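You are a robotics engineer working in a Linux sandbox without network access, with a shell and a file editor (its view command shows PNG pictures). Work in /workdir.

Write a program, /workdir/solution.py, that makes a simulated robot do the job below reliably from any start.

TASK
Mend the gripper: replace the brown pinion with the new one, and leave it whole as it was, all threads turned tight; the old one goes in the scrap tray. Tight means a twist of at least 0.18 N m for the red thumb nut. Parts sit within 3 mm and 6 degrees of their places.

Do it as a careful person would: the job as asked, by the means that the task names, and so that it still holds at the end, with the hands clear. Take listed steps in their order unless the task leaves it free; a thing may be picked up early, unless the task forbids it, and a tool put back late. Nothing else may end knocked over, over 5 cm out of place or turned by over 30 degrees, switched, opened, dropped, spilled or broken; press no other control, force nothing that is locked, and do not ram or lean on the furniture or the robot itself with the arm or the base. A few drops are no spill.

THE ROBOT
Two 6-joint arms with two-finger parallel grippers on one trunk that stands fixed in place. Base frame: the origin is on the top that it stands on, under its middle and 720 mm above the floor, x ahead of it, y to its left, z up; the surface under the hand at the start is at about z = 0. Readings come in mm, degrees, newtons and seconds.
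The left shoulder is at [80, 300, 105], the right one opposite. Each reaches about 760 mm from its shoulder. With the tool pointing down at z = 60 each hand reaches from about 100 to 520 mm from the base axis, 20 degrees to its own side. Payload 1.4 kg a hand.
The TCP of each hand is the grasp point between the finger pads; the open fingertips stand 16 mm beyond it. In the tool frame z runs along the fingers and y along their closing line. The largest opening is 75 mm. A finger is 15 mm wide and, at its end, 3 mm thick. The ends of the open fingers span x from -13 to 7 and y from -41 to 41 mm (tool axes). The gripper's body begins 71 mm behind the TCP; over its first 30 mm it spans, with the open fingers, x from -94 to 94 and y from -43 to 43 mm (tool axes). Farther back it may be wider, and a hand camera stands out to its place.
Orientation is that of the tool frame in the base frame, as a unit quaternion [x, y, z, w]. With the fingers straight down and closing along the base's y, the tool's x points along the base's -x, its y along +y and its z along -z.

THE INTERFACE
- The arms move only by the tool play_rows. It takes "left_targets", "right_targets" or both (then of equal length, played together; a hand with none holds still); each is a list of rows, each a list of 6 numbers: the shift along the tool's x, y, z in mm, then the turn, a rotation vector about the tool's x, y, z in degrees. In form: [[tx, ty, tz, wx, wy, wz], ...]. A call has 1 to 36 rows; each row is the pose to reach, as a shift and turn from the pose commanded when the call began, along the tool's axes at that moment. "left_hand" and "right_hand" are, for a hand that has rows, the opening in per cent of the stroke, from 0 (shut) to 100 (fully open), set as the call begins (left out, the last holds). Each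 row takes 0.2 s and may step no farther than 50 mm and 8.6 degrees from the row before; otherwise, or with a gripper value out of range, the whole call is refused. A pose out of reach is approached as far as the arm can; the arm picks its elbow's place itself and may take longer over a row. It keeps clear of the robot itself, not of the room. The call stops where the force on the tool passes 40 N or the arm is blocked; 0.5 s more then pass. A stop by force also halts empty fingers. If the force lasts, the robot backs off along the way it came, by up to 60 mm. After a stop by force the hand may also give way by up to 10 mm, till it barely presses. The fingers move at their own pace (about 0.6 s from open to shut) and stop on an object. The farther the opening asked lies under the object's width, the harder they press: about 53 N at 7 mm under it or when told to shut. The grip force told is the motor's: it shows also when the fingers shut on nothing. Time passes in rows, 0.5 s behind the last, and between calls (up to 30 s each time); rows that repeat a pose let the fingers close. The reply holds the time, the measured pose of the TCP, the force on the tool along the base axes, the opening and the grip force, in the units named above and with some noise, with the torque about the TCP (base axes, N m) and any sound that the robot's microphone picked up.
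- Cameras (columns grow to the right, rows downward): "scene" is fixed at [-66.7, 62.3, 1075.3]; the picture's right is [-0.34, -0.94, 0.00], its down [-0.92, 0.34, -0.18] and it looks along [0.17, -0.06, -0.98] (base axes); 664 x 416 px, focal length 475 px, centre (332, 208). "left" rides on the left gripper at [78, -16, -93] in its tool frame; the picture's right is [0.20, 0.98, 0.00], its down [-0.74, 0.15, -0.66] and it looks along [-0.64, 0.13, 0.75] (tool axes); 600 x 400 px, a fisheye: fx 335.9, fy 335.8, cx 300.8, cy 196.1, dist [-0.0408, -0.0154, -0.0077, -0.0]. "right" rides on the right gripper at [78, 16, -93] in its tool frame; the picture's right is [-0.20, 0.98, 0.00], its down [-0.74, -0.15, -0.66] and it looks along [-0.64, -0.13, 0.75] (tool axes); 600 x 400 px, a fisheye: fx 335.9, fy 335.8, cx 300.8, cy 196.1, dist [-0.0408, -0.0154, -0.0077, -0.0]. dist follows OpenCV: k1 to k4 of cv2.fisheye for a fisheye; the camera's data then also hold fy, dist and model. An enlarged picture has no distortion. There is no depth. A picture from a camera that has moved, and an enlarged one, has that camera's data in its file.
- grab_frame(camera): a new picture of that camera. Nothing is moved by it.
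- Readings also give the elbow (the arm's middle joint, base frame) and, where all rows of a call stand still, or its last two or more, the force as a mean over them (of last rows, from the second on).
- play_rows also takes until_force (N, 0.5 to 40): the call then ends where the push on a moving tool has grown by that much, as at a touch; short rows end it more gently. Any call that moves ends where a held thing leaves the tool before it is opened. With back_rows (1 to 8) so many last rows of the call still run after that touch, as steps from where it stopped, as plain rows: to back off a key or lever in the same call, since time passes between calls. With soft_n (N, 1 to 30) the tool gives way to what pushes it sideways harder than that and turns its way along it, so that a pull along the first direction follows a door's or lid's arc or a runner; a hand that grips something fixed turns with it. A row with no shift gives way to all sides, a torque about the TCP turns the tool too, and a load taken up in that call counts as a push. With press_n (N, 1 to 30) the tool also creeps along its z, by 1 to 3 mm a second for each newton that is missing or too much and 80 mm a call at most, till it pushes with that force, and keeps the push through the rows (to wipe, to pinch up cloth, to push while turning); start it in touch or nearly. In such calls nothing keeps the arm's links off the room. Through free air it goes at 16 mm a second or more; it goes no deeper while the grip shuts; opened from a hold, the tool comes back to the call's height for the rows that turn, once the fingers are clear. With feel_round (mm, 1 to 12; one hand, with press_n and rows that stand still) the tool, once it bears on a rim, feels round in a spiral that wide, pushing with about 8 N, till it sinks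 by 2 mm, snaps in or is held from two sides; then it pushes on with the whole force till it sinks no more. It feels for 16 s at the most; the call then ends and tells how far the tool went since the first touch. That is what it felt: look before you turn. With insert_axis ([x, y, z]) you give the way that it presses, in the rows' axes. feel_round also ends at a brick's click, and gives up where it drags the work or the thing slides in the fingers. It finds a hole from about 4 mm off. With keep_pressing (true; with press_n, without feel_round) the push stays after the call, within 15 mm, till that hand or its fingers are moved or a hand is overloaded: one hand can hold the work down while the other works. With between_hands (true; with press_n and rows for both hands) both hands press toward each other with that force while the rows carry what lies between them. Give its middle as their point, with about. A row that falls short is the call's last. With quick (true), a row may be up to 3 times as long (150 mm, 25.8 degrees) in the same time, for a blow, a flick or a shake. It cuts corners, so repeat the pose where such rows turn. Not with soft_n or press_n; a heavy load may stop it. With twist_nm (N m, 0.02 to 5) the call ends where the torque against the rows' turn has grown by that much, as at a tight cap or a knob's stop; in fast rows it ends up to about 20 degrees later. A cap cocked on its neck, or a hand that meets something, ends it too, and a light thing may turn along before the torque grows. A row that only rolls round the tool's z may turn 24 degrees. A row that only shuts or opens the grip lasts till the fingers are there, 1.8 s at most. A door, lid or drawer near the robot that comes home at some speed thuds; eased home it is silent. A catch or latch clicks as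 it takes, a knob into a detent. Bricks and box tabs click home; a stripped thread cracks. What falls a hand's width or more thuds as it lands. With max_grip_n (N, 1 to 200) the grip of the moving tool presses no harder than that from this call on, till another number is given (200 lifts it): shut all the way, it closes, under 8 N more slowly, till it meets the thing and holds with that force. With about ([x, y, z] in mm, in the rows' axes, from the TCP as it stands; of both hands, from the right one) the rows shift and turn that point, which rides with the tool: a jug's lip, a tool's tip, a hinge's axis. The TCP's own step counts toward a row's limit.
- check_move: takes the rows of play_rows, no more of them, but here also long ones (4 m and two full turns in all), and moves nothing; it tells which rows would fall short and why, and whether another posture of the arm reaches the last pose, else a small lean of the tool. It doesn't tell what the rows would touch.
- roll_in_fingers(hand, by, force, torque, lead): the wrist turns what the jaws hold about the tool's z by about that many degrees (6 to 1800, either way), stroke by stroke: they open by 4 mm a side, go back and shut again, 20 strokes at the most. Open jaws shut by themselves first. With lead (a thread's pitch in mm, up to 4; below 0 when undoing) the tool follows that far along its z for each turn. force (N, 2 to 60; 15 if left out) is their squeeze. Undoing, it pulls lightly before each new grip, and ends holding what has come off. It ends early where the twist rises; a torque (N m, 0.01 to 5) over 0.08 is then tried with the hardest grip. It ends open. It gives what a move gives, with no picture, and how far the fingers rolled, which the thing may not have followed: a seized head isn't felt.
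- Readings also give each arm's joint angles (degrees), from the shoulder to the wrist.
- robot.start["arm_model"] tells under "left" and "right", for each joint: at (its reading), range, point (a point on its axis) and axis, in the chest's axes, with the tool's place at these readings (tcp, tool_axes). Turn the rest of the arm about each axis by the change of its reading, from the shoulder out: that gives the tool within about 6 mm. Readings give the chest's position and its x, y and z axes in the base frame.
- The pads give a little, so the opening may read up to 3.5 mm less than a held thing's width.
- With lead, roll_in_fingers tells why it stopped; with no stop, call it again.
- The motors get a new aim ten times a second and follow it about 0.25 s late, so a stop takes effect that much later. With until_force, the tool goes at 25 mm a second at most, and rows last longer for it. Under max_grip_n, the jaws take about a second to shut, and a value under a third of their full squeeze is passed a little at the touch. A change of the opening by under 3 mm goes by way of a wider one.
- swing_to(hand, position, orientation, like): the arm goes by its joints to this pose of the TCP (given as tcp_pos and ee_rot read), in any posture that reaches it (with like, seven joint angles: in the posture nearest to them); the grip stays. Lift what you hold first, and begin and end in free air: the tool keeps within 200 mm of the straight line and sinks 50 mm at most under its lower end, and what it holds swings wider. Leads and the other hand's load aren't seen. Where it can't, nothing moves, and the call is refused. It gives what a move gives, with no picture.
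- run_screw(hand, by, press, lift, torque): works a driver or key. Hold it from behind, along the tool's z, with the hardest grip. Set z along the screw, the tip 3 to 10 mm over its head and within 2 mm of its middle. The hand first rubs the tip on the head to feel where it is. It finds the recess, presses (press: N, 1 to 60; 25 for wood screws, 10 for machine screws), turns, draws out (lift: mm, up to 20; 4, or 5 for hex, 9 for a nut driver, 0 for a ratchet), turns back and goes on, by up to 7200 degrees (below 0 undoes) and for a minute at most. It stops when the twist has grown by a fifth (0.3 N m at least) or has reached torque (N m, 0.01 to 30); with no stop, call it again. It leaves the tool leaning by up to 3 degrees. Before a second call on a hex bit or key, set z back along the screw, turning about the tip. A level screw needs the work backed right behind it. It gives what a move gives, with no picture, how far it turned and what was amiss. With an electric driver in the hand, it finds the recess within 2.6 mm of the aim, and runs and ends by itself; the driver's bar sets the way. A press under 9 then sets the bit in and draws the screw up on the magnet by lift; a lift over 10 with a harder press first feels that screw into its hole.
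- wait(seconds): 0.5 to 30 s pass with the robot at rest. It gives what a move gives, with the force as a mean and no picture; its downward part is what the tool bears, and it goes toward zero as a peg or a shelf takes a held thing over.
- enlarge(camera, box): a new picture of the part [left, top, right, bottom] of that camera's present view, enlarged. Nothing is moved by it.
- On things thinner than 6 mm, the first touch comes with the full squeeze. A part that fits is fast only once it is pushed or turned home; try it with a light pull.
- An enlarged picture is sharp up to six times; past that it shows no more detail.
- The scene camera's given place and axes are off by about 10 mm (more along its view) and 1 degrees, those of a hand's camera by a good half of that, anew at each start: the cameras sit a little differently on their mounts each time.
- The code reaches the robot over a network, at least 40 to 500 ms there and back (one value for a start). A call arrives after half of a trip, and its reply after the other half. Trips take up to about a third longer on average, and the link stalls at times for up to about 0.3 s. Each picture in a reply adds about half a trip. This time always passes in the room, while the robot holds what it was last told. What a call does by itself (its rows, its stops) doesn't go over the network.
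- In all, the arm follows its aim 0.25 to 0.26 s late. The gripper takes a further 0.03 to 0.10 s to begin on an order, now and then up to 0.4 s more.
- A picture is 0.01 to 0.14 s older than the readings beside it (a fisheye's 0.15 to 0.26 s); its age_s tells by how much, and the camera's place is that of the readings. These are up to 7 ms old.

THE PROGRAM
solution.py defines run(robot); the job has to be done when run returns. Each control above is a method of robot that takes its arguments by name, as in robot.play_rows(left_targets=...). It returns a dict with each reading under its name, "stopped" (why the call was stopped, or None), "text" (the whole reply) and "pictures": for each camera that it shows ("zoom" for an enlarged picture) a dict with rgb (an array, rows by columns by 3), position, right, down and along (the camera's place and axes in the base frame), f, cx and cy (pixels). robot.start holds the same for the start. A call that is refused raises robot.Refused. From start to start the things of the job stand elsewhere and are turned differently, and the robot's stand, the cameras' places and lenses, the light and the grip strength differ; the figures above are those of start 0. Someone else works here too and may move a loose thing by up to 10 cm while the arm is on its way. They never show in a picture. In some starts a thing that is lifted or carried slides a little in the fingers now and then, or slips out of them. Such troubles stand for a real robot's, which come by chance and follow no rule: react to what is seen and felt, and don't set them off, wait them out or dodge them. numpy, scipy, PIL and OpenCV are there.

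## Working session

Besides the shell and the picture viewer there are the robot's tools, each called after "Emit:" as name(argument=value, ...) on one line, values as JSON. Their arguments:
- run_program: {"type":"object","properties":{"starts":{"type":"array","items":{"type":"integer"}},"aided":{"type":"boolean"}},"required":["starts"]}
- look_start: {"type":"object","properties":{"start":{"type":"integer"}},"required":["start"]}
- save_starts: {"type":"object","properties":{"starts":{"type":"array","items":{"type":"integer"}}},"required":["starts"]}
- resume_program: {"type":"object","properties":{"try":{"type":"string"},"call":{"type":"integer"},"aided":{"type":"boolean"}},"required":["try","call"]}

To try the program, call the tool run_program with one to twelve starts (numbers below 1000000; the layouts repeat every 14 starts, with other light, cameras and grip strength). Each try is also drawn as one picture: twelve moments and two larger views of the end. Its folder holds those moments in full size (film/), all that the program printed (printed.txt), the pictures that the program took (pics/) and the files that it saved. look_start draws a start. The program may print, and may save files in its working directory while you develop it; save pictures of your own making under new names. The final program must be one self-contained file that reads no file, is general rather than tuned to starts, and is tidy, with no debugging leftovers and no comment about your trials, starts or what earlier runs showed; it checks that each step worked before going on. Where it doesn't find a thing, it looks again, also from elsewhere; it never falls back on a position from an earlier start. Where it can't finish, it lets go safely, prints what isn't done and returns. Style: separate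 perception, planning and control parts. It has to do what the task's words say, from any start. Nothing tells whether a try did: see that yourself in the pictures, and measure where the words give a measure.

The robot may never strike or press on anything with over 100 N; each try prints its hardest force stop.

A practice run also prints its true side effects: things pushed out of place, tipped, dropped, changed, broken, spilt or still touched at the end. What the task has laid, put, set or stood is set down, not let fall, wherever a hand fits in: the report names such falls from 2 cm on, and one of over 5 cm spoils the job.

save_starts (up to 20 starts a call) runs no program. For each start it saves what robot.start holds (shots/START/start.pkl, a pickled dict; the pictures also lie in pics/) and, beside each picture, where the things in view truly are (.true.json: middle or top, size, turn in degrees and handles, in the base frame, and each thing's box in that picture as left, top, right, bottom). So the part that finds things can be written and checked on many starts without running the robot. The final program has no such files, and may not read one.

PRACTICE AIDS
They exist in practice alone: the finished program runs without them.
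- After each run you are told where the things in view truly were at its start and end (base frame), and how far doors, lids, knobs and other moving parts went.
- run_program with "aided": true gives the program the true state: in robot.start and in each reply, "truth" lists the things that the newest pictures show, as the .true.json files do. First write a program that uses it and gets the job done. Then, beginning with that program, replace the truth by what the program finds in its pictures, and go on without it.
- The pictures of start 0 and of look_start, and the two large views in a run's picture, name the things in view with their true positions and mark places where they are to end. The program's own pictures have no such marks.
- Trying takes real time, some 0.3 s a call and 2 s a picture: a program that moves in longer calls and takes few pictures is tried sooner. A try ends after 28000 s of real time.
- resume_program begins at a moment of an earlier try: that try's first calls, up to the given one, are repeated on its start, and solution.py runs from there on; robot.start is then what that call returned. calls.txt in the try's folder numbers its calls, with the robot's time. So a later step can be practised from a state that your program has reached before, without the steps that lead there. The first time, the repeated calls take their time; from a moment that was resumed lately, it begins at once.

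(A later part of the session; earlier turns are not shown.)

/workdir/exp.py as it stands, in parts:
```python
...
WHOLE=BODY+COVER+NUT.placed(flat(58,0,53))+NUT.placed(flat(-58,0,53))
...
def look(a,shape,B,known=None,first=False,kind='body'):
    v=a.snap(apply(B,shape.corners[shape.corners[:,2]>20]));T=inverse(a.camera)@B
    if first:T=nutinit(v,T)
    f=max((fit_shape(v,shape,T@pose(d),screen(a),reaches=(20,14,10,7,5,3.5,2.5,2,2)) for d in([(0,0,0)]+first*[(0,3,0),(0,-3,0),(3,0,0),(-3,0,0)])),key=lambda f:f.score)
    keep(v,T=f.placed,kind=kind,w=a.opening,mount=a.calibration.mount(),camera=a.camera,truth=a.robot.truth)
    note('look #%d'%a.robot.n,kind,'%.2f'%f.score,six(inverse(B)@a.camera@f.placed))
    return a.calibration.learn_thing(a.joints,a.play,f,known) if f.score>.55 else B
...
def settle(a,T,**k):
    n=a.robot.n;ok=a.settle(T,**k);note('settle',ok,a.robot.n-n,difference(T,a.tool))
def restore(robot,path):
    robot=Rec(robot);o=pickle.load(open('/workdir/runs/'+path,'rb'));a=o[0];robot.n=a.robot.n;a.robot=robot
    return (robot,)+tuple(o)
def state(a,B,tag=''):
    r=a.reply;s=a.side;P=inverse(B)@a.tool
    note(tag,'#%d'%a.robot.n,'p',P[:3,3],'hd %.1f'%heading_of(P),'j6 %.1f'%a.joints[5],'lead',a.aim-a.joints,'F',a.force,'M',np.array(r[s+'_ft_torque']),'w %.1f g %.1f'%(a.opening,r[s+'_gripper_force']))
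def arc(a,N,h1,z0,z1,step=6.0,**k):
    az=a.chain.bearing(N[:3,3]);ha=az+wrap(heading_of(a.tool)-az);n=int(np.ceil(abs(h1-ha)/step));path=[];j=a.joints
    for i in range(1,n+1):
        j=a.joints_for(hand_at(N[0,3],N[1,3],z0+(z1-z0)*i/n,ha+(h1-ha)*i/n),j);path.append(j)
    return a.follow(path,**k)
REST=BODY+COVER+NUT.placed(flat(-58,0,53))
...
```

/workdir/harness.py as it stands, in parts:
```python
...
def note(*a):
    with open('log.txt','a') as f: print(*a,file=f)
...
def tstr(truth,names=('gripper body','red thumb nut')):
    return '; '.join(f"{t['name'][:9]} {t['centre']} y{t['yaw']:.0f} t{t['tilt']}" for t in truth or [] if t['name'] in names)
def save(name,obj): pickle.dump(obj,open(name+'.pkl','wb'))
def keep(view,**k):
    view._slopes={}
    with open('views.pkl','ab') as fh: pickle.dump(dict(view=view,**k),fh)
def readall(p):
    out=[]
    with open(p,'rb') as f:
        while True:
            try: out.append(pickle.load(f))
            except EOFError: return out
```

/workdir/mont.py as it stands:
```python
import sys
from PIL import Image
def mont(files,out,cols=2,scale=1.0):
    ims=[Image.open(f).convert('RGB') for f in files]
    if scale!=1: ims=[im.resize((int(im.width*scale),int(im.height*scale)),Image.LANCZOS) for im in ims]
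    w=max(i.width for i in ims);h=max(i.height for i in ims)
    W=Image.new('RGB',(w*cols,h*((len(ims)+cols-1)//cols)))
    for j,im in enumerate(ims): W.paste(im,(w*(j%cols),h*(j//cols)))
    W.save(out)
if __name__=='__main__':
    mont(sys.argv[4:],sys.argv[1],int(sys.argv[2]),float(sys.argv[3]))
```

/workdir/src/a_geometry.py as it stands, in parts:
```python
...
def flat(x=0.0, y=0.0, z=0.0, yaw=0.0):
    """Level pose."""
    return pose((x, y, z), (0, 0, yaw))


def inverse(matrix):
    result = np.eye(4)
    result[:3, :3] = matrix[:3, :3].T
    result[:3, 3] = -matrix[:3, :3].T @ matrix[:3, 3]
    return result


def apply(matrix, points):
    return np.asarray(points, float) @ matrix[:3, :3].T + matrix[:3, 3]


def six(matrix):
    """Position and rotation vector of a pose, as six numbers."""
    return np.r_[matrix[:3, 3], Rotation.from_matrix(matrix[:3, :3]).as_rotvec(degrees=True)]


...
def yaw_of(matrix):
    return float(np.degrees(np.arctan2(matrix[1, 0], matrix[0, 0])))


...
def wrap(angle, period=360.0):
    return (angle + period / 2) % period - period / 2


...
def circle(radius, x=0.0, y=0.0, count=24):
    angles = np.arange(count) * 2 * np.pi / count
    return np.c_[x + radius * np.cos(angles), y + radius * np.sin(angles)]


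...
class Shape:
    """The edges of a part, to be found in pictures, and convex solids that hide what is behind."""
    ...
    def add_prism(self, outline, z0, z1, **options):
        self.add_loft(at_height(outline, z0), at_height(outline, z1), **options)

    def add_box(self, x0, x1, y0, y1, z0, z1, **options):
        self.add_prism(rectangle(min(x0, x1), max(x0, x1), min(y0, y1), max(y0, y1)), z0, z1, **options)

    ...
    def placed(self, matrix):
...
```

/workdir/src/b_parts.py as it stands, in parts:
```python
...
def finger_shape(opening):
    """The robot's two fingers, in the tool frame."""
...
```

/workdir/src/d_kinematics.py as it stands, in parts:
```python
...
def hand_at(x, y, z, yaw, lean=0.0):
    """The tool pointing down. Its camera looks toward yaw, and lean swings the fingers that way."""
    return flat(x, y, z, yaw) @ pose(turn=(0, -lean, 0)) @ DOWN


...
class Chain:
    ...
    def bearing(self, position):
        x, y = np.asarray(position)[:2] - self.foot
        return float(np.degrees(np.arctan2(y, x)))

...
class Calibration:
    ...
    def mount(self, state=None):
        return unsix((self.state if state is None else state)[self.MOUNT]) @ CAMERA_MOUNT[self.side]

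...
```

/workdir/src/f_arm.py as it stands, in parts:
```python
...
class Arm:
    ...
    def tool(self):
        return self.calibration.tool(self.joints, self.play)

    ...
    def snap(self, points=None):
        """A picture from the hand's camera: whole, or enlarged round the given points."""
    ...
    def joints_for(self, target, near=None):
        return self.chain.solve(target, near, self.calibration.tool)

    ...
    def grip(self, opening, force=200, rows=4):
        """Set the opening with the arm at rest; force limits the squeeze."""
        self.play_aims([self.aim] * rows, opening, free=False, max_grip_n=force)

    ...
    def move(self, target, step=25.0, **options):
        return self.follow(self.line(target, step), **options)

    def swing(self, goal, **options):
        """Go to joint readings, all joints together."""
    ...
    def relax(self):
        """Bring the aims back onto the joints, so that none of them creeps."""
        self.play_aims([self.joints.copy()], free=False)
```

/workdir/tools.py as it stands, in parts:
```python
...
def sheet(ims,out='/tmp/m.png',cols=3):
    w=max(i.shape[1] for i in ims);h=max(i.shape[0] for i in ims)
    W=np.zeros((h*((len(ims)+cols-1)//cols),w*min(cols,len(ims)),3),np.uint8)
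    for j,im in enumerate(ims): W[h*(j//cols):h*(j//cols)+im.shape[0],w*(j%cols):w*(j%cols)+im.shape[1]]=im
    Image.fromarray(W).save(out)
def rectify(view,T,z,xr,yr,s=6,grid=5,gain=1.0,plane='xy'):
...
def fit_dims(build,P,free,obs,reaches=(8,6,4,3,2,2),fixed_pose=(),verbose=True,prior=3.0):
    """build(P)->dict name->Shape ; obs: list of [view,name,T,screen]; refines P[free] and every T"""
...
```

```bash
cd /workdir
cat >> exp.py <<'E'
def go(a,x,y,z,h,**k): return a.move(hand_at(x,y,z,h),**k)
def up(a,dz,step=6,**k):
    T=a.tool.copy();T[2,3]+=dz;return a.move(T,step=step,**k)
def near_heading(a,P,yaw,period):
    az=a.chain.bearing(P[:3,3]);return az+wrap(yaw-az,period)
def unscrew(a,B,sx,shape):
    N=B@flat(58*sx,0,0);az=a.chain.bearing(N[:3,3]);z=92.4
    go(a,N[0,3],N[1,3],115,az,opening=36);arc(a,N,az-112.5,115,115);go(a,N[0,3],N[1,3],z,az-112.5,step=6)
    for s in range(11):
        if s: a.grip(36);arc(a,N,az-112.5,z,z)
        a.grip(0,force=30,rows=6);arc(a,N,az+(112.5 if s<10 else 0),z,z+.6,free=False);z=min(z+.625,98.4);state(a,B,'roll')
def setdown(a,x,y,z,h):
    "z = tool height at which the held part stands on the bench"
    go(a,x,y,135,h);go(a,x,y,z+12,h);go(a,x,y,z-1.5,h,step=3,free=False);note('down',a.tool[:3,3],a.force)
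    a.relax();a.grip(min(a.opening+14,75),force=30);up(a,25);go(a,x,y,135,h)
E
cat > solution.py <<'E'
import sys; sys.path.insert(0,'/workdir')
from exp import *
ALL=('gripper body','red thumb nut','slotted cover','yellow jaw','brown pinion')
def run(robot):
    robot,a,B=restore(robot,'010_start4/st177.pkl')
    N=B@flat(58,0,0);az=a.chain.bearing(N[:3,3])
    arc(a,N,az,98.4,98.4);a.grip(0,force=30,rows=6);z=a.tool[2,3]-59
    up(a,12,step=3,free=False);keep(a.snap(apply(B,WHOLE.corners)),kind='lift',camera=a.camera,tool=a.tool);up(a,25)
    setdown(a,120,-500,z,-73);keep(a.snap(),kind='x');note(tstr(robot.truth,ALL))
    go(a,B[0,3],B[1,3],130,-18);B=look(a,REST,B)
    unscrew(a,B,-1,REST);z=a.tool[2,3]-59
    up(a,12,step=3,free=False);keep(a.snap(apply(B,WHOLE.corners)),kind='lift',camera=a.camera,tool=a.tool);up(a,25)
    setdown(a,70,-520,z,-83);keep(a.snap(),kind='x');note(tstr(robot.truth,ALL))
    h=near_heading(a,B,yaw_of(B),180);go(a,B[0,3],B[1,3],130,h,opening=58);B=look(a,BODY+COVER,B);save('st%d'%robot.n,(a,B))
    go(a,B[0,3],B[1,3],100,h);B=look(a,BODY+COVER,B,known=1)
    T=hand_at(B[0,3],B[1,3],54.5+14.4,h);a.move(T,step=6);settle(a,T,across=.7,height=1,turn=1,tries=4);a.grip(0,force=30,rows=6);state(a,B,'cover');z=a.tool[2,3]-45.5
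    keep(a.snap(),kind='x')
    for k in range(3):
        up(a,12,step=2,free=False);state(a,B,'lift');keep(a.snap(),kind='x');note(tstr(robot.truth,ALL))
    up(a,15);setdown(a,300,-190,z,25);keep(a.snap(),kind='x');note(tstr(robot.truth,ALL))
    az=a.chain.bearing(B[:3,3])
    for d,zz,off in ((-100,95,0),(-55,95,0),(-10,95,0),(35,95,0),(80,95,0),(80,120,45),(-10,120,45),(-100,120,45)):
        hh=az+d;c=B[:2,3]+off*np.array([np.cos(np.radians(hh)),np.sin(np.radians(hh))])
        a.swing(a.joints_for(hand_at(c[0],c[1],zz+5,hh)),opening=75)
        keep(a.snap(apply(B,BODY.corners+[0,0,10])),kind='open',T=inverse(a.camera)@B,w=a.opening,mount=a.calibration.mount(),camera=a.camera,truth=robot.truth)
    save('st%d'%robot.n,(a,B))
E
```

```text
(no output)
```

Emit:
resume_program(try="010_start4", call=177, aided=true)

```text
start 4: the program ran to its end; ended at 886 s after 155 calls; force stops 0; side effects: none; picture: runs/015_start4/film.png
truly, at the start (base frame, mm): gripper body middle [217.0, -350.0, 31.0], turned -118.0 degrees; new pinion middle [235.0, -560.0, 5.0], turned -5.0 degrees; yellow jaw middle [233.0, -345.0, 52.0], turned -118.0 degrees; yellow jaw middle [202.0, -356.0, 52.0], turned 62.0 degrees; slotted cover middle [217.0, -350.0, 53.0], turned -118.0 degrees; red thumb nut middle [245.0, -299.0, 69.0], turned -118.0 degrees; red thumb nut middle [190.0, -401.0, 69.0], turned -118.0 degrees; brown pinion middle [217.0, -350.0, 33.0], turned -118.0 degrees; leaflet middle [451.0, -411.0, 133.0], turned -80.0 degrees; scrap tray middle [115.0, 76.0, 14.0], turned -83.0 degrees
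truly, at the end (base frame, mm): gripper body middle [216.0, -351.0, 31.0], turned -115.0 degrees; new pinion middle [235.0, -560.0, 5.0], turned -5.0 degrees; yellow jaw middle [231.0, -345.0, 52.0], turned -114.0 degrees; yellow jaw middle [201.0, -357.0, 52.0], turned 65.0 degrees; slotted cover middle [304.0, -192.0, 8.0], turned -155.0 degrees; red thumb nut middle [70.0, -525.0, 16.0], turned -16.0 degrees; red thumb nut middle [122.0, -508.0, 16.0], turned 39.0 degrees; brown pinion middle [216.0, -351.0, 33.0], turned -116.0 degrees; leaflet middle [456.0, -422.0, 133.0], turned -80.0 degrees; scrap tray middle [115.0, 76.0, 14.0], turned -83.0 degrees
```

```bash
cd /workdir && cat runs/015_start4/log.txt | cut -c1-330; ls runs/015_start4/ runs/015_start4/pics/*.png
```

```text
down [ 121.44 -501.01   38.09] [0.3 0.  2.8]
gripper b [216.0, -352.0, 31.0] y-114 t0; yellow ja [231.0, -345.0, 52.0] y-115 t0; yellow ja [201.0, -358.0, 52.0] y66 t0; slotted c [216.0, -352.0, 53.0] y-114 t0; red thumb [240.0, -299.0, 69.0] y-114 t0; red thumb [122.0, -508.0, 16.0] y39 t0; brown pin [216.0, -352.0, 33.0] y-116 t0
look #192 body 0.83 [-0.45  0.21 -0.06  0.3   0.22  0.08]
roll #200 p [-57.81  -0.46  92.83] hd -132.5 j6 -98.8 lead [ 0.04 -0.28  0.33  0.17  0.14 -0.73] F [0.3 1.6 0.5] M [-0.03 -0.23 -0.05] w 24.8 g 29.3
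roll #208 p [-57.02   0.22  93.35] hd -132.9 j6 -98.3 lead [-0.38 -0.41  0.31  0.29 -0.45 -1.23] F [ 2.1  0.1 -0.3] M [ 0.1  -0.2   0.01] w 24.8 g 28.0
roll #216 p [-57.22   0.14  93.59] hd -132.5 j6 -98.9 lead [ 0.14 -0.45  0.3   0.25 -0.17 -0.63] F [0.8 1.6 0. ] M [-0.09 -0.14 -0.05] w 24.8 g 27.9
roll #224 p [-57.87  -0.73  94.94] hd -132.7 j6 -98.5 lead [-0.14 -0.25  0.35  0.16  0.12 -1.07] F [1.  1.9 0. ] M [-0.05 -0.12 -0.08] w 24.8 g 28.3
roll #232 p [-57.11  -0.03  96.06] hd -132.8 j6 -98.4 lead [-0.32 -0.23  0.4   0.14 -0.41 -1.15] F [1.4 0.8 1.2] M [-0.08 -0.14 -0.08] w 24.4 g 28.6
roll #240 p [-57.72  -0.52  96.5 ] hd -132.5 j6 -98.5 lead [-0.28 -0.47  0.53 -0.02 -0.18 -1.02] F [0.2 1.5 1.3] M [ 0.07 -0.3  -0.11] w 24.1 g 27.5
roll #248 p [-57.54  -0.49  97.32] hd -132.7 j6 -98.5 lead [-0.2  -0.45  0.59 -0.07  0.09 -1.02] F [0.8 2.4 1.4] M [-0.06 -0.14 -0.06] w 23.7 g 26.7
roll #256 p [-57.77  -0.43  97.96] hd -132.3 j6 -98.8 lead [-0.17 -0.25  0.46  0.05 -0.22 -0.75] F [2.4 1.6 1. ] M [-0.11 -0.02 -0.09] w 23.3 g 26.7
roll #264 p [-57.44  -0.38  97.82] hd -132.8 j6 -98.4 lead [-0.37 -0.48  0.43  0.14  0.06 -1.12] F [1.9 0.  1.5] M [ 0.18 -0.14 -0.08] w 23.3 g 28.4
roll #272 p [-58.27  -0.7   99.  ] hd -132.0 j6 -99.1 lead [-0.26 -0.25  0.44  0.04  0.05 -0.44] F [2.9 1.3 1.7] M [-0.05 -0.06 -0.06] w 23.3 g 28.2
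roll #279 p [-58.2   -1.09  98.75] hd 114.9 j6 -0.2 lead [ 0.12  0.26 -0.45  0.21  0.31 -0.79] F [-3.4 -0.3 -1.4] M [-0.03 -0.07 -0.02] w 23.7 g 29.6
down [  70.6  -520.87   39.28] [0.4 0.4 1.8]
gripper b [216.0, -351.0, 31.0] y-115 t0; yellow ja [231.0, -345.0, 52.0] y-115 t0; yellow ja [201.0, -357.0, 52.0] y65 t0; slotted c [217.0, -351.0, 53.0] y-115 t0; red thumb [70.0, -525.0, 16.0] y-16 t0; red thumb [122.0, -508.0, 16.0] y39 t0; brown pin [216.0, -351.0, 33.0] y-116 t0
look #293 body 0.71 [ 0.53 -2.25  1.21 -2.68 -0.25 -0.28]
look #295 body 0.72 [-0.17 -0.88 -0.21 -0.88  0.13  0.09]
settle True 2 [-0.01  0.26  0.63  0.1  -0.03 -0.27]
cover #299 p [ 0.35 -0.04 68.82] hd -179.4 j6 -69.7 lead [ 0.04 -0.14 -0.01 -0.28 -0.07 -0.09] F [1.15 0.25 0.13] M [-0.1   0.08 -0.01] w 45.9 g 27.9
lift #301 p [ 0.62 -0.58 77.36] hd -179.4 j6 -69.7 lead [ 0.19 -0.19 -1.13  1.1  -0.07  0.01] F [ 0.2  1.1 -3.5] M [-0.05  0.    0.01] w 45.9 g 28.4
gripper b [216.0, -351.0, 31.0] y-115 t0; yellow ja [231.0, -345.0, 52.0] y-115 t0; yellow ja [201.0, -357.0, 52.0] y65 t0; slotted c [217.0, -352.0, 62.0] y-115 t0; red thumb [70.0, -525.0, 16.0] y-16 t0; red thumb [122.0, -508.0, 16.0] y39 t0; brown pin [216.0, -351.0, 33.0] y-116 t0
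lift #303 p [ 1.19 -2.02 85.82] hd -179.4 j6 -69.7 lead [ 0.16 -0.02 -1.23  0.9  -0.05  0.12] F [ 0.4  0.1 -3.2] M [-0.1  -0.06  0.  ] w 45.9 g 29.0
gripper b [216.0, -351.0, 31.0] y-115 t0; yellow ja [231.0, -345.0, 52.0] y-115 t0; yellow ja [201.0, -357.0, 52.0] y65 t0; slotted c [215.0, -352.0, 70.0] y-115 t0; red thumb [70.0, -525.0, 16.0] y-16 t0; red thumb [122.0, -508.0, 16.0] y39 t0; brown pin [216.0, -351.0, 33.0] y-116 t0
lift #305 p [ 1.73 -3.07 94.53] hd -179.5 j6 -69.6 lead [-0.16 -0.31 -1.02  0.77 -0.08  0.12] F [ 0.4 -0.3 -4.6] M [-0.02 -0.06  0.03] w 45.9 g 28.3
gripper b [216.0, -351.0, 31.0] y-115 t0; yellow ja [231.0, -344.0, 52.0] y-114 t1; yellow ja [201.0, -357.0, 52.0] y65 t0; slotted c [214.0, -351.0, 79.0] y-115 t0; red thumb [70.0, -525.0, 16.0] y-16 t0; red thumb [122.0, -508.0, 16.0] y39 t0; brown pin [216.0, -351.0, 33.0] y-116 t0
down [ 299.67 -190.18   24.73] [3.1 0.8 4.6]
gripper b [216.0, -351.0, 31.0] y-115 t0; yellow ja [231.0, -345.0, 52.0] y-114 t0; yellow ja [201.0, -357.0, 52.0] y65 t0; slotted c [304.0, -192.0, 8.0] y-155 t0; red thumb [70.0, -525.0, 16.0] y-16 t0; red thumb [122.0, -508.0, 16.0] y39 t0; brown pin [216.0, -351.0, 33.0] y-116 t0
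runs/015_start4/pics/223_zoom.png
runs/015_start4/pics/228_zoom.png
runs/015_start4/pics/237_right.png
runs/015_start4/pics/239_zoom.png
runs/015_start4/pics/336_zoom.png
runs/015_start4/pics/346_right.png
runs/015_start4/pics/349_zoom.png
runs/015_start4/pics/351_zoom.png
runs/015_start4/pics/356_right.png
runs/015_start4/pics/358_right.png
runs/015_start4/pics/360_right.png
runs/015_start4/pics/362_right.png
runs/015_start4/pics/372_right.png
runs/015_start4/pics/375_zoom.png
runs/015_start4/pics/377_zoom.png
runs/015_start4/pics/379_zoom.png
runs/015_start4/pics/381_zoom.png
runs/015_start4/pics/383_zoom.png
runs/015_start4/pics/385_zoom.png
runs/015_start4/pics/387_zoom.png
runs/015_start4/pics/389_zoom.png

runs/015_start4/:
calls.pkl
calls.txt
film
film.png
log.txt
pics
printed.txt
solution.py
st293.pkl
st332.pkl
views.pkl
```

```bash
cd /workdir && p=runs/015_start4/pics; python3 mont.py /tmp/m.png 3 1 $p/375_zoom.png $p/377_zoom.png $p/379_zoom.png $p/381_zoom.png $p/383_zoom.png $p/387_zoom.png;  python3 mont.py /tmp/m2.png 3 1 $p/228_zoom.png $p/336_zoom.png $p/349_zoom.png $p/356_right.png $p/362_right.png $p/372_right.png
```

```text
(no output)
```

View /tmp/m.png

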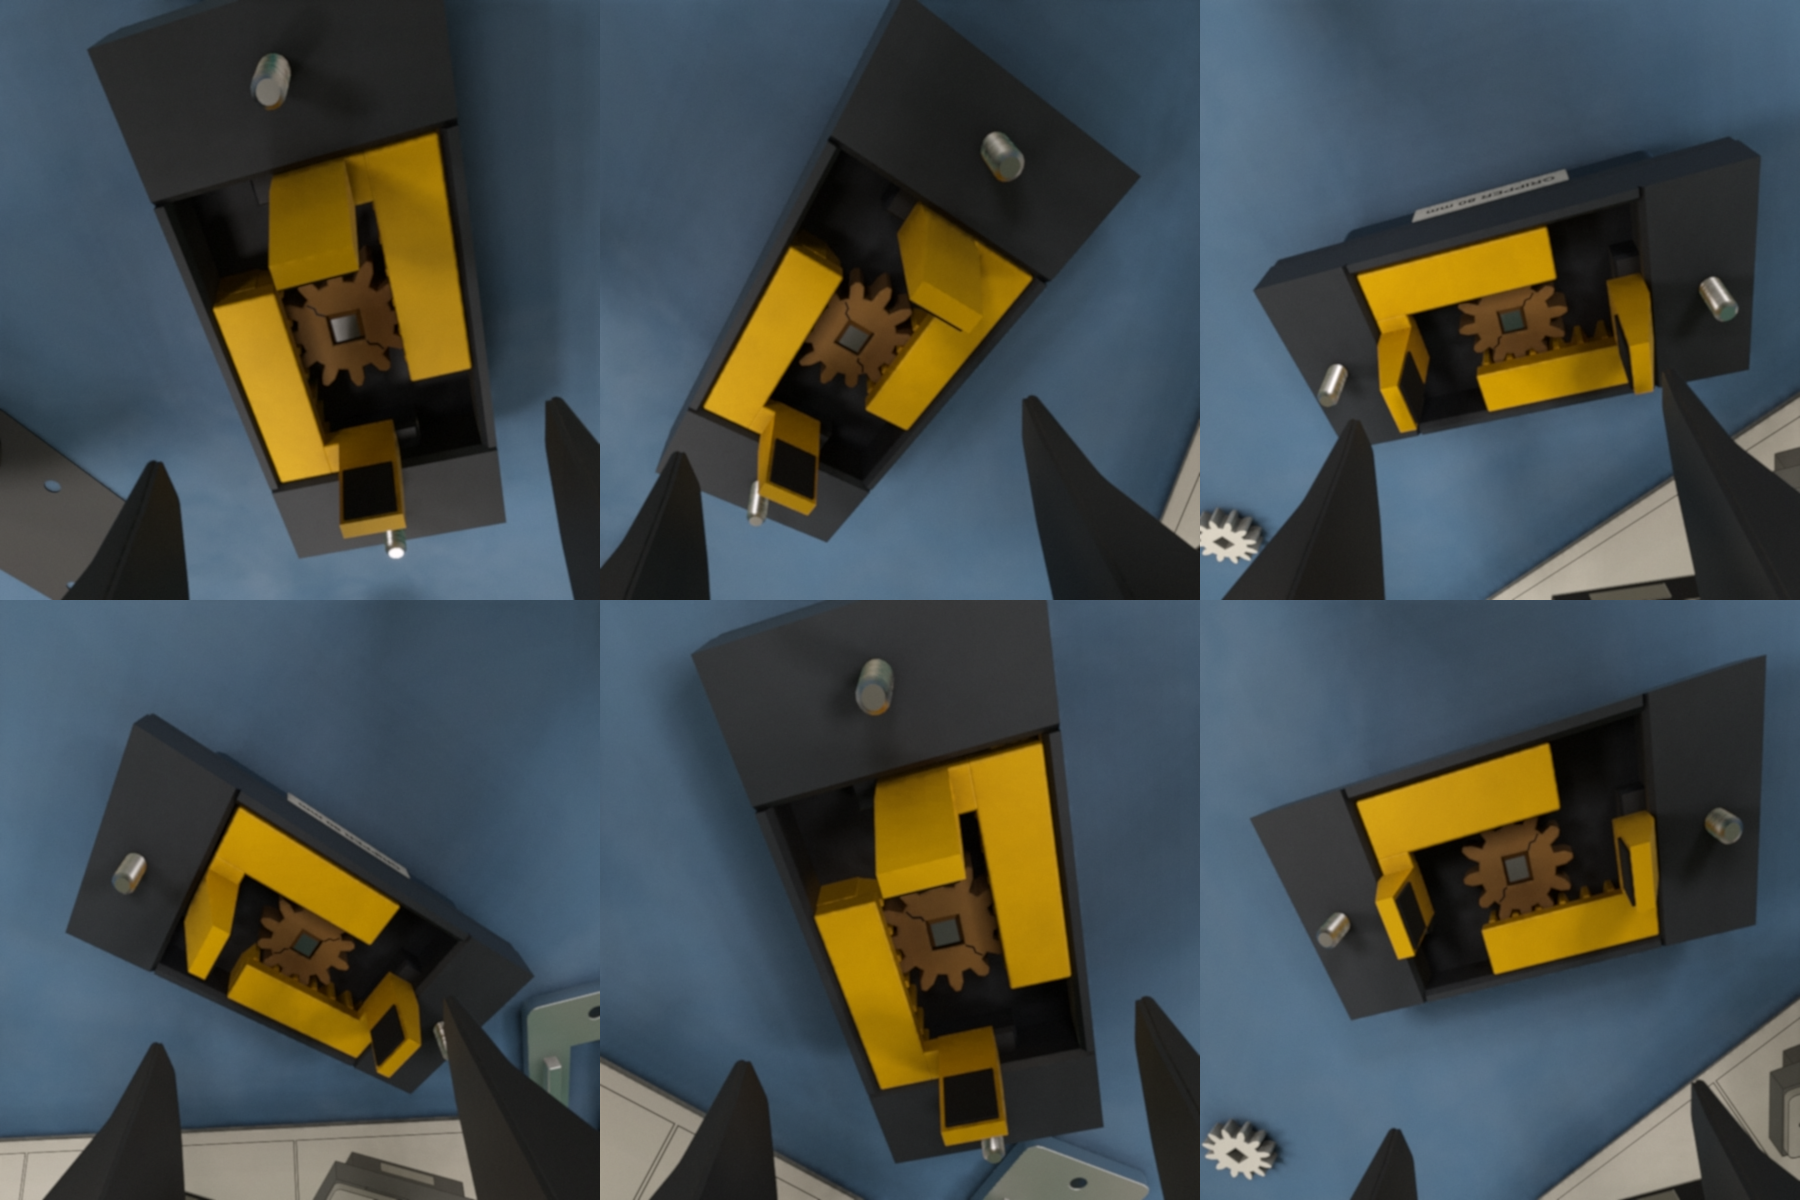

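View /tmp/m2.png

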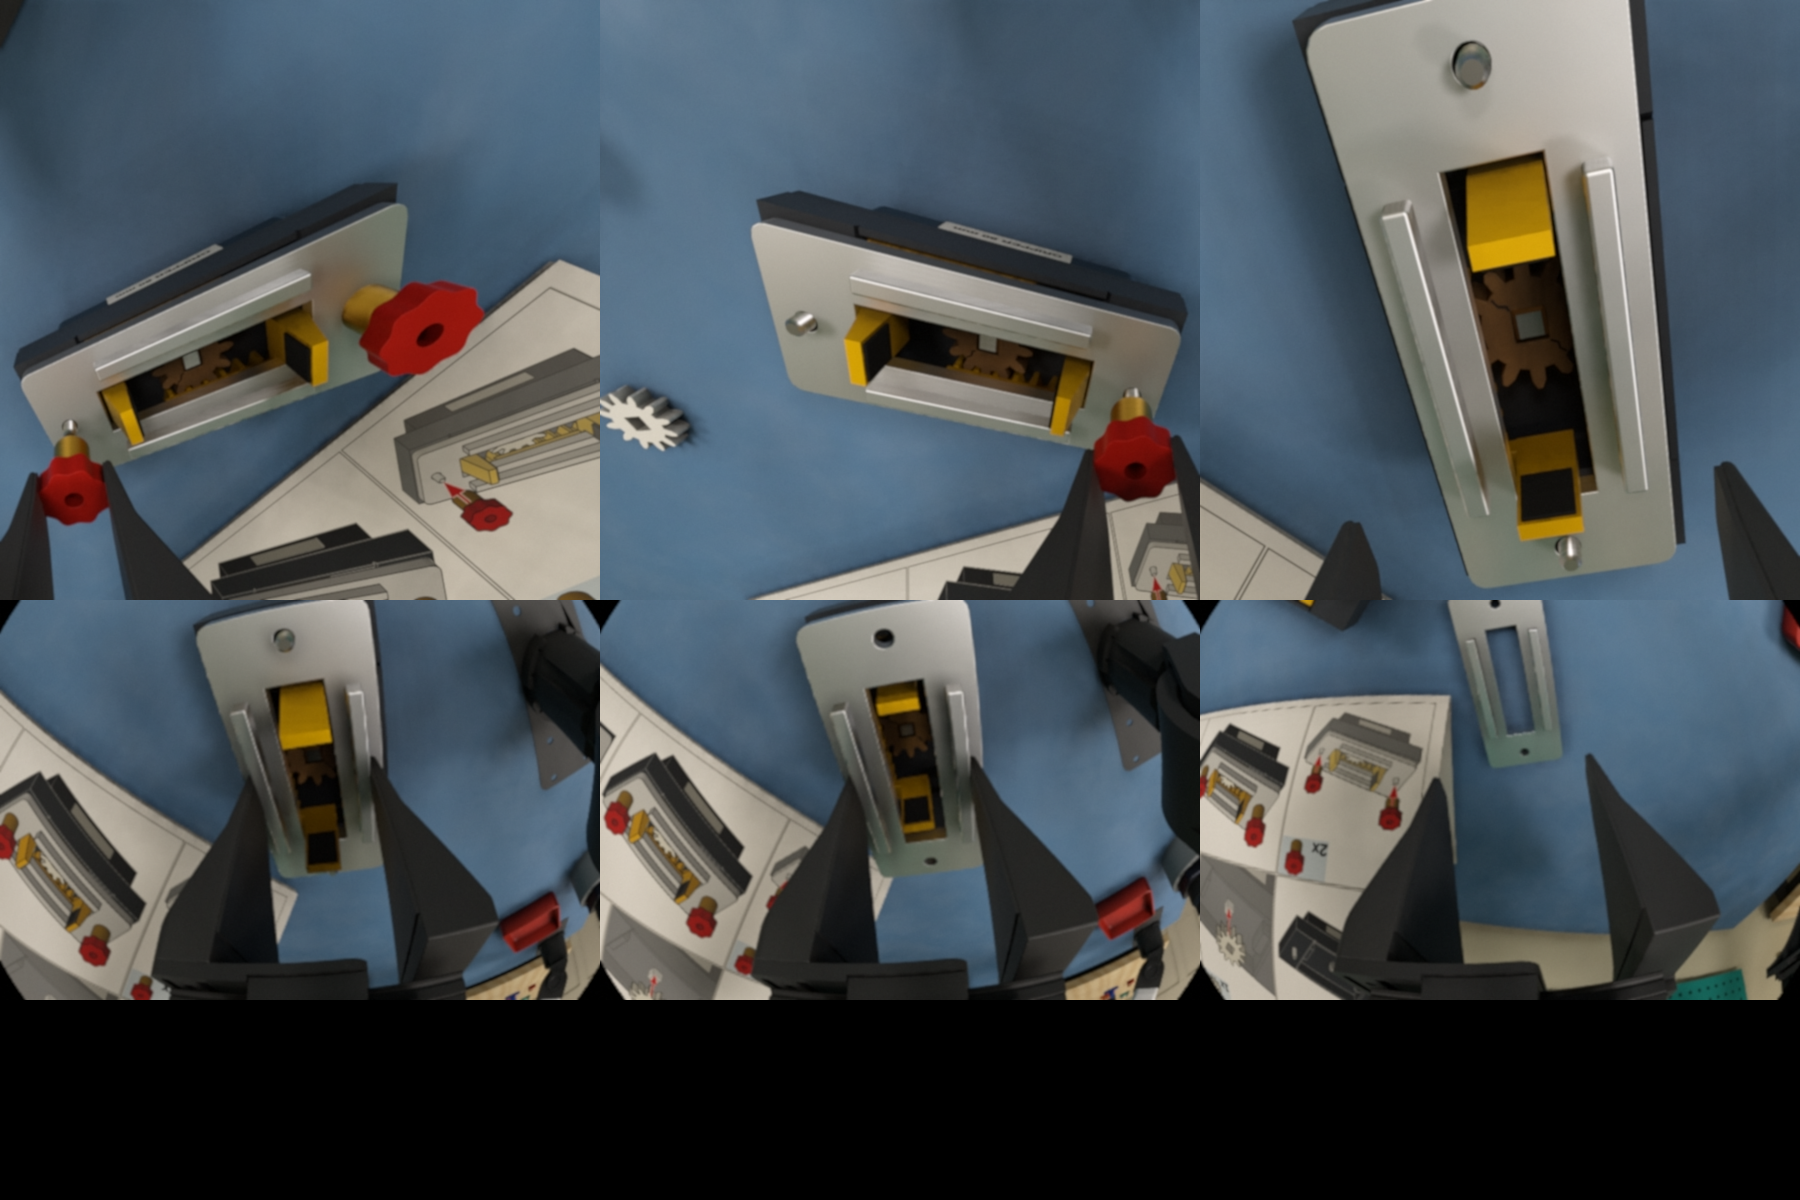

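```bash
cd /workdir && cat > t11.py <<'E'
from harness import *
from tools import *
from b_parts import *
V=[v for v in readall('runs/015_start4/views.pkl') if v['kind']=='open']
def build(P):
    s=Shape()
    for sx in(1,-1):
        s.add_box(sx*P['xi'],sx*P['xo'],-P['y'],P['y'],23,P['top'])
        s.add_prism(circle(P['r'],sx*58,0,16),P['top'],P['sz'],rims='',sides=True)
        s.add_prism(circle(P['rt'],sx*58,0,16),P['sz'],61,rims='u',sides=False)
    return {'b':s}
P=dict(xi=40,xo=70,y=31.8,top=45,r=3,rt=2,sz=59.5)
obs=[[v['view'],'b',v['T'],finger_shape(75).placed(inverse(v['mount']))] for v in V]
P=fit_dims(build,P,['xi','xo','y','top','r','rt'],obs,reaches=(12,8,6,4,3,2,2))
for v,o in zip(V,obs): print(six(inverse(v['T'])@o[2]))
pickle.dump(obs,open('/tmp/obs_open.pkl','wb'))
sheet([rectify(obs[i][0],obs[i][2],44.3,(-50,50),(-36,36),s=8,gain=1.8) for i in(2,4,5,6)],cols=2)
E
python3 t11.py
```

```text
xi=39.68±0.07 xo=70.16±0.10 y=32.08±0.05 top=44.54±0.15 r=3.12±0.05 rt=2.13±0.09 | score 0.58 rms 0.29
[-0.36  0.76  0.    0.52 -0.49  0.11]
[ 0.19  0.4  -1.71  0.22 -1.52 -0.21]
[-0.98 -0.2   0.34  0.2  -0.01 -0.04]
[-0.48 -1.21  0.32  0.21 -0.03 -0.08]
[ 0.01 -0.93  0.41  0.31  0.   -0.13]
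[-0.33 -0.82  0.12  0.31  0.45 -0.02]
[-0.85  0.04  0.07  0.49 -0.33 -0.17]
[-3.63  0.28  5.92 -1.75  6.8  -1.34]
```

View /tmp/m.png

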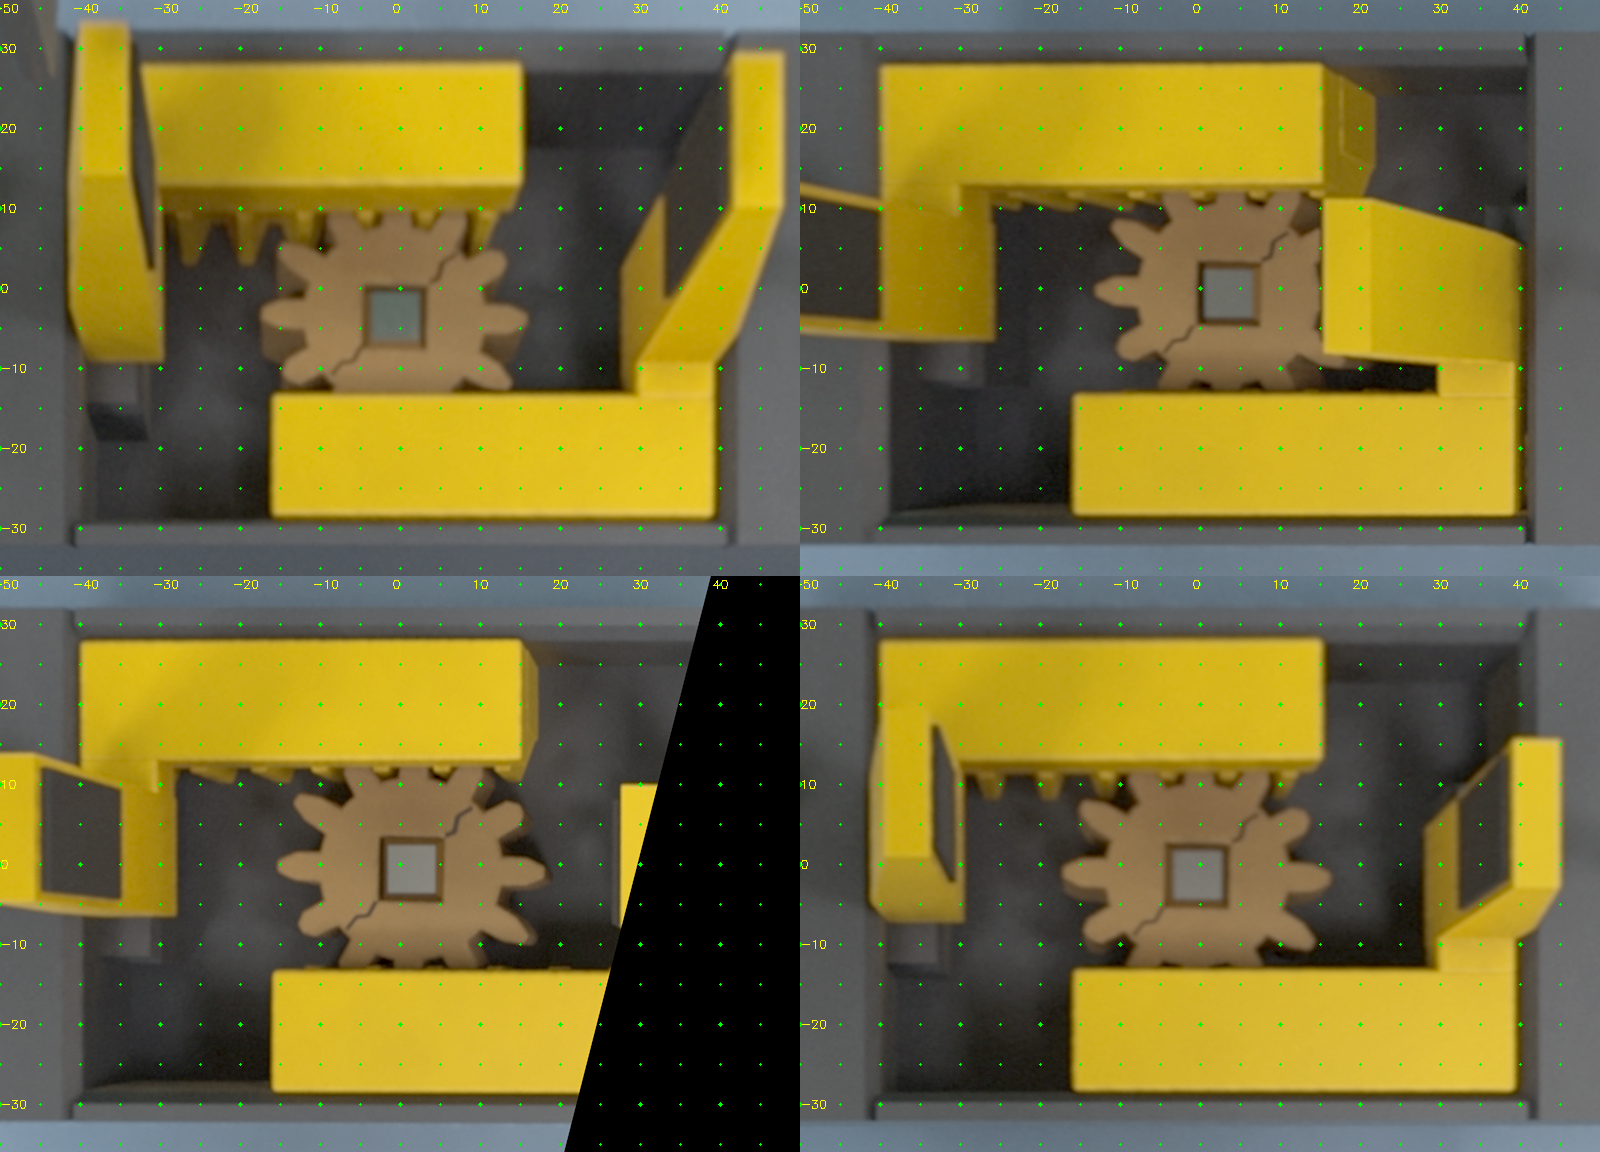

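```bash
cd /workdir && cat >> exp.py <<'E'
def orbit(a,P,kind,pts,zz=95,ds=(-100,-55,-10,35,80),off=0):
    az=a.chain.bearing(P[:3,3])
    for d in ds:
        hh=az+d;c=P[:2,3]+off*np.array([np.cos(np.radians(hh)),np.sin(np.radians(hh))])
        a.swing(a.joints_for(hand_at(c[0],c[1],zz,hh)),opening=75)
        keep(a.snap(apply(P,pts)),kind=kind,T=inverse(a.camera)@P,w=a.opening,mount=a.calibration.mount(),camera=a.camera,truth=a.robot.truth)
def shot(a,kind,pts=None,**k): keep(a.snap(pts),kind=kind,w=a.opening,mount=a.calibration.mount(),camera=a.camera,truth=a.robot.truth,**k)
ALL=('gripper body','red thumb nut','slotted cover','yellow jaw','brown pinion','new pinion')
def cube(x,y,z0,z1): return np.array([[i*x,j*y,k] for i in(-1,1) for j in(-1,1) for k in(z0,z1)])
E
cat > solution.py <<'E'
import sys; sys.path.insert(0,'/workdir')
from exp import *
def run(robot):
    robot,a,B=restore(robot,'015_start4/st332.pkl')
    B=B@flat(.5,.8,0,0)
    for sx,h,spot in((-1,yaw_of(B)+180,(150,-590,-73)),(1,yaw_of(B)+90,(215,-170,40))):
        h=near_heading(a,B,h,360);U=B@flat(34*sx,0,0)
        a.swing(a.joints_for(hand_at(U[0,3],U[1,3],110,h)),opening=32)
        T=hand_at(U[0,3],U[1,3],62+14.4,h);a.move(T,step=6);settle(a,T,across=.7,height=1.5,turn=1,tries=4);shot(a,'pre',apply(B,cube(60,35,28,70)),B=B)
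        a.grip(0,force=25,rows=6);state(a,B,'jaw');z=a.tool[2,3]-28;shot(a,'held',apply(B,cube(60,35,28,70)),B=B)
        up(a,12,step=2,free=False);state(a,B,'lift');up(a,12,step=2,free=False);state(a,B,'lift');shot(a,'lifted',apply(B,cube(60,35,28,70)),B=B);note(tstr(robot.truth,ALL))
        up(a,25);setdown(a,spot[0],spot[1],z,spot[2]);shot(a,'x');note(tstr(robot.truth,ALL))
    save('st%d'%robot.n,(a,B))
    orbit(a,flat(215,-170,0,0),'jaw',cube(45,45,0,48),zz=75,ds=(-105,-55,-10,35,90))
    a.swing(a.joints_for(hand_at(215,-220,120,20)))
    orbit(a,B,'pinion_in',cube(60,35,28,60),zz=90,ds=(-100,-10,80),off=15)
    save('st%d'%robot.n,(a,B))
    h=near_heading(a,B,yaw_of(B)+90,180)
    a.swing(a.joints_for(hand_at(B[0,3],B[1,3],80,h)),opening=46)
    T=hand_at(B[0,3],B[1,3],30+14.4,h);a.move(T,step=6);settle(a,T,across=.7,height=1,turn=1,tries=4);shot(a,'pre',apply(B,cube(50,35,28,60)),B=B)
    a.grip(0,force=25,rows=6);state(a,B,'pinion');z=a.tool[2,3]-28
    up(a,12,step=2,free=False);state(a,B,'lift');up(a,12,step=2,free=False);state(a,B,'lift');shot(a,'lifted',apply(B,cube(50,35,28,60)),B=B);note(tstr(robot.truth,ALL))
    up(a,35);setdown(a,260,-480,z,-40)
    orbit(a,B,'bare',cube(60,35,28,60),zz=90,ds=(-100,-55,-10,80),off=15)
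    a.swing(a.joints_for(hand_at(235,-540,120,-50)))
    orbit(a,flat(237,-556,0,0),'new',cube(28,28,0,10),zz=60,ds=(-70,-20,30))
    save('st%d'%robot.n,(a,B));note(tstr(robot.truth,ALL))
E
```

```text
(no output)
```

Emit:
resume_program(try="015_start4", call=332, aided=true)

```text
start 4: the program ran to its end; ended at 1058 s after 86 calls; force stops 0; side effects: none; picture: runs/016_start4/film.png
truly, at the start (base frame, mm): gripper body middle [217.0, -350.0, 31.0], turned -118.0 degrees; new pinion middle [235.0, -560.0, 5.0], turned -5.0 degrees; yellow jaw middle [233.0, -345.0, 52.0], turned -118.0 degrees; yellow jaw middle [202.0, -356.0, 52.0], turned 62.0 degrees; slotted cover middle [217.0, -350.0, 53.0], turned -118.0 degrees; red thumb nut middle [245.0, -299.0, 69.0], turned -118.0 degrees; red thumb nut middle [190.0, -401.0, 69.0], turned -118.0 degrees; brown pinion middle [217.0, -350.0, 33.0], turned -118.0 degrees; leaflet middle [451.0, -411.0, 133.0], turned -80.0 degrees; scrap tray middle [115.0, 76.0, 14.0], turned -83.0 degrees
truly, at the end (base frame, mm): gripper body middle [216.0, -352.0, 31.0], turned -115.0 degrees; new pinion middle [235.0, -560.0, 5.0], turned -5.0 degrees; yellow jaw middle [135.0, -574.0, 24.0], turned 109.0 degrees; slotted cover middle [304.0, -192.0, 8.0], turned -155.0 degrees; red thumb nut middle [70.0, -525.0, 16.0], turned -16.0 degrees; red thumb nut middle [122.0, -508.0, 16.0], turned 39.0 degrees; brown pinion middle [259.0, -483.0, 5.0], turned -130.0 degrees; leaflet middle [456.0, -422.0, 133.0], turned -80.0 degrees; scrap tray middle [115.0, 76.0, 14.0], turned -83.0 degrees
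```

```bash
cd /workdir && cat runs/016_start4/log.txt | cut -c1-380; ls runs/016_start4/ ; cat > t12.py <<'E'
from harness import *
from tools import *
import sys
V=readall(f'runs/{sys.argv[1]}/views.pkl');kinds=sys.argv[2].split(',')
ims=[np.clip(255*(v['view'].rgb/255.)**(1/1.4),0,255).astype(np.uint8) for v in V if v['kind'] in kinds]
sheet(ims,sys.argv[3],cols=3)
E
python3 t12.py 016_start4 pre,held,lifted /tmp/m.png; python3 t12.py 016_start4 jaw,new /tmp/m2.png; python3 t12.py 016_start4 bare,pinion_in /tmp/m3.png
```

```text
settle True 0 [-0.23  0.23 -1.17 -0.05 -0.    0.1 ]
jaw #337 p [-34.06  -0.1   76.39] hd -180.0 j6 -59.9 lead [ 0.1   0.3   0.23 -0.18  0.04  0.24] F [ 1.77 -0.7   1.98] M [-0.06  0.05  0.04] w 14.1 g 22.3
lift #339 p [-33.44  -0.86  86.37] hd -180.0 j6 -59.9 lead [-0.07 -0.12 -0.91  0.72  0.    0.28] F [ 1.3  0.6 -2.6] M [-0.04 -0.05 -0.02] w 14.1 g 22.0
lift #340 p [-33.42  -1.43  96.7 ] hd 179.8 j6 -59.7 lead [-0.03 -0.07 -0.85  0.72  0.08  0.09] F [ 0.1 -1.1 -2.4] M [ 0.01 -0.03  0.  ] w 14.1 g 21.4
gripper b [216.0, -351.0, 31.0] y-115 t0; new pinio [235.0, -560.0, 5.0] y-5 t0; yellow ja [231.0, -344.0, 72.0] y-115 t0; yellow ja [201.0, -357.0, 52.0] y65 t0; slotted c [304.0, -192.0, 8.0] y-155 t0; red thumb [70.0, -525.0, 16.0] y-16 t0; red thumb [122.0, -508.0, 16.0] y39 t0; brown pin [216.0, -351.0, 33.0] y-116 t0
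down [ 150.17 -588.44   50.87] [ 0.7 -0.1  3. ]
gripper b [216.0, -351.0, 31.0] y-115 t0; new pinio [235.0, -560.0, 5.0] y-5 t0; yellow ja [135.0, -574.0, 24.0] y109 t0; yellow ja [201.0, -357.0, 52.0] y65 t0; slotted c [304.0, -192.0, 8.0] y-155 t0; red thumb [70.0, -525.0, 16.0] y-16 t0; red thumb [122.0, -508.0, 16.0] y39 t0; brown pin [216.0, -351.0, 33.0] y-116 t0
settle True 1 [-0.06  0.25 -0.31 -0.1  -0.14  0.08]
jaw #356 p [33.37  1.07 76.15] hd 90.1 j6 -4.6 lead [ 0.11  0.16  0.04 -0.23  0.21 -0.01] F [-0.01 -0.51  0.03] M [0.03 0.03 0.01] w 7.0 g 48.4
lift #358 p [33.54  1.   86.37] hd 90.1 j6 -4.6 lead [-0.03 -0.4  -0.71  0.65  0.18  0.15] F [-0.4  0.1 -1.8] M [-0.03 -0.08 -0.02] w 7.0 g 48.7
lift #359 p [33.63  1.38 97.17] hd 90.1 j6 -4.6 lead [ 0.02 -0.32 -0.61  0.64  0.19  0.22] F [ 0.  -0.5 -2.5] M [-0.03 -0.07  0.03] w 7.0 g 48.1
gripper b [216.0, -351.0, 31.0] y-115 t0; new pinio [235.0, -560.0, 5.0] y-5 t0; yellow ja [135.0, -574.0, 24.0] y109 t0; yellow ja [201.0, -359.0, 74.0] y66 t3; slotted c [304.0, -192.0, 8.0] y-155 t0; red thumb [70.0, -525.0, 16.0] y-16 t0; red thumb [122.0, -508.0, 16.0] y39 t0; brown pin [216.0, -351.0, 33.0] y-115 t0
down [ 216.55 -169.47   49.22] [0.5 0.8 4.6]
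gripper b [216.0, -351.0, 31.0] y-115 t0; new pinio [235.0, -560.0, 5.0] y-5 t0; yellow ja [135.0, -574.0, 24.0] y109 t0; yellow ja [195.0, -163.0, 24.0] y131 t0; slotted c [304.0, -192.0, 8.0] y-155 t0; red thumb [70.0, -525.0, 16.0] y-16 t0; red thumb [122.0, -508.0, 16.0] y39 t0; brown pin [216.0, -351.0, 33.0] y-115 t0
settle True 1 [-0.    0.41 -0.68  0.14 -0.    0.07]
pinion #392 p [-0.61 -0.33 44.62] hd 89.6 j6 4.9 lead [ 0.    0.37  0.    0.16  0.43 -0.16] F [-0.56  0.9  -0.09] M [0. 0. 0.] w 34.0 g 22.3
lift #393 p [-0.54 -0.63 55.21] hd 89.5 j6 5.0 lead [ 0.28 -0.37 -0.68  0.61  0.42 -0.11] F [ 0.4 -0.6 -2. ] M [ 0.05 -0.08 -0.01] w 34.0 g 22.3
lift #394 p [-0.53 -0.64 65.86] hd 89.5 j6 5.0 lead [ 0.26 -0.3  -0.7   0.67  0.43  0.02] F [ 0.2  0.4 -2.4] M [ 0.06 -0.03  0.  ] w 34.0 g 22.0
gripper b [216.0, -352.0, 31.0] y-115 t0; new pinio [235.0, -560.0, 5.0] y-5 t0; yellow ja [135.0, -574.0, 24.0] y109 t0; yellow ja [195.0, -163.0, 24.0] y131 t0; slotted c [304.0, -192.0, 8.0] y-155 t0; red thumb [70.0, -525.0, 16.0] y-16 t0; red thumb [122.0, -508.0, 16.0] y39 t0; brown pin [215.0, -352.0, 54.0] y-115 t0
down [ 259.81 -479.61   16.12] [-0.1 -0.3  2.2]
gripper b [216.0, -352.0, 31.0] y-115 t0; new pinio [235.0, -560.0, 5.0] y-5 t0; yellow ja [135.0, -574.0, 24.0] y109 t0; yellow ja [195.0, -163.0, 24.0] y131 t0; slotted c [304.0, -192.0, 8.0] y-155 t0; red thumb [70.0, -525.0, 16.0] y-16 t0; red thumb [122.0, -508.0, 16.0] y39 t0; brown pin [259.0, -483.0, 5.0] y-130 t0
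calls.pkl
calls.txt
film
film.png
log.txt
pics
printed.txt
solution.py
st369.pkl
st387.pkl
st418.pkl
views.pkl
```

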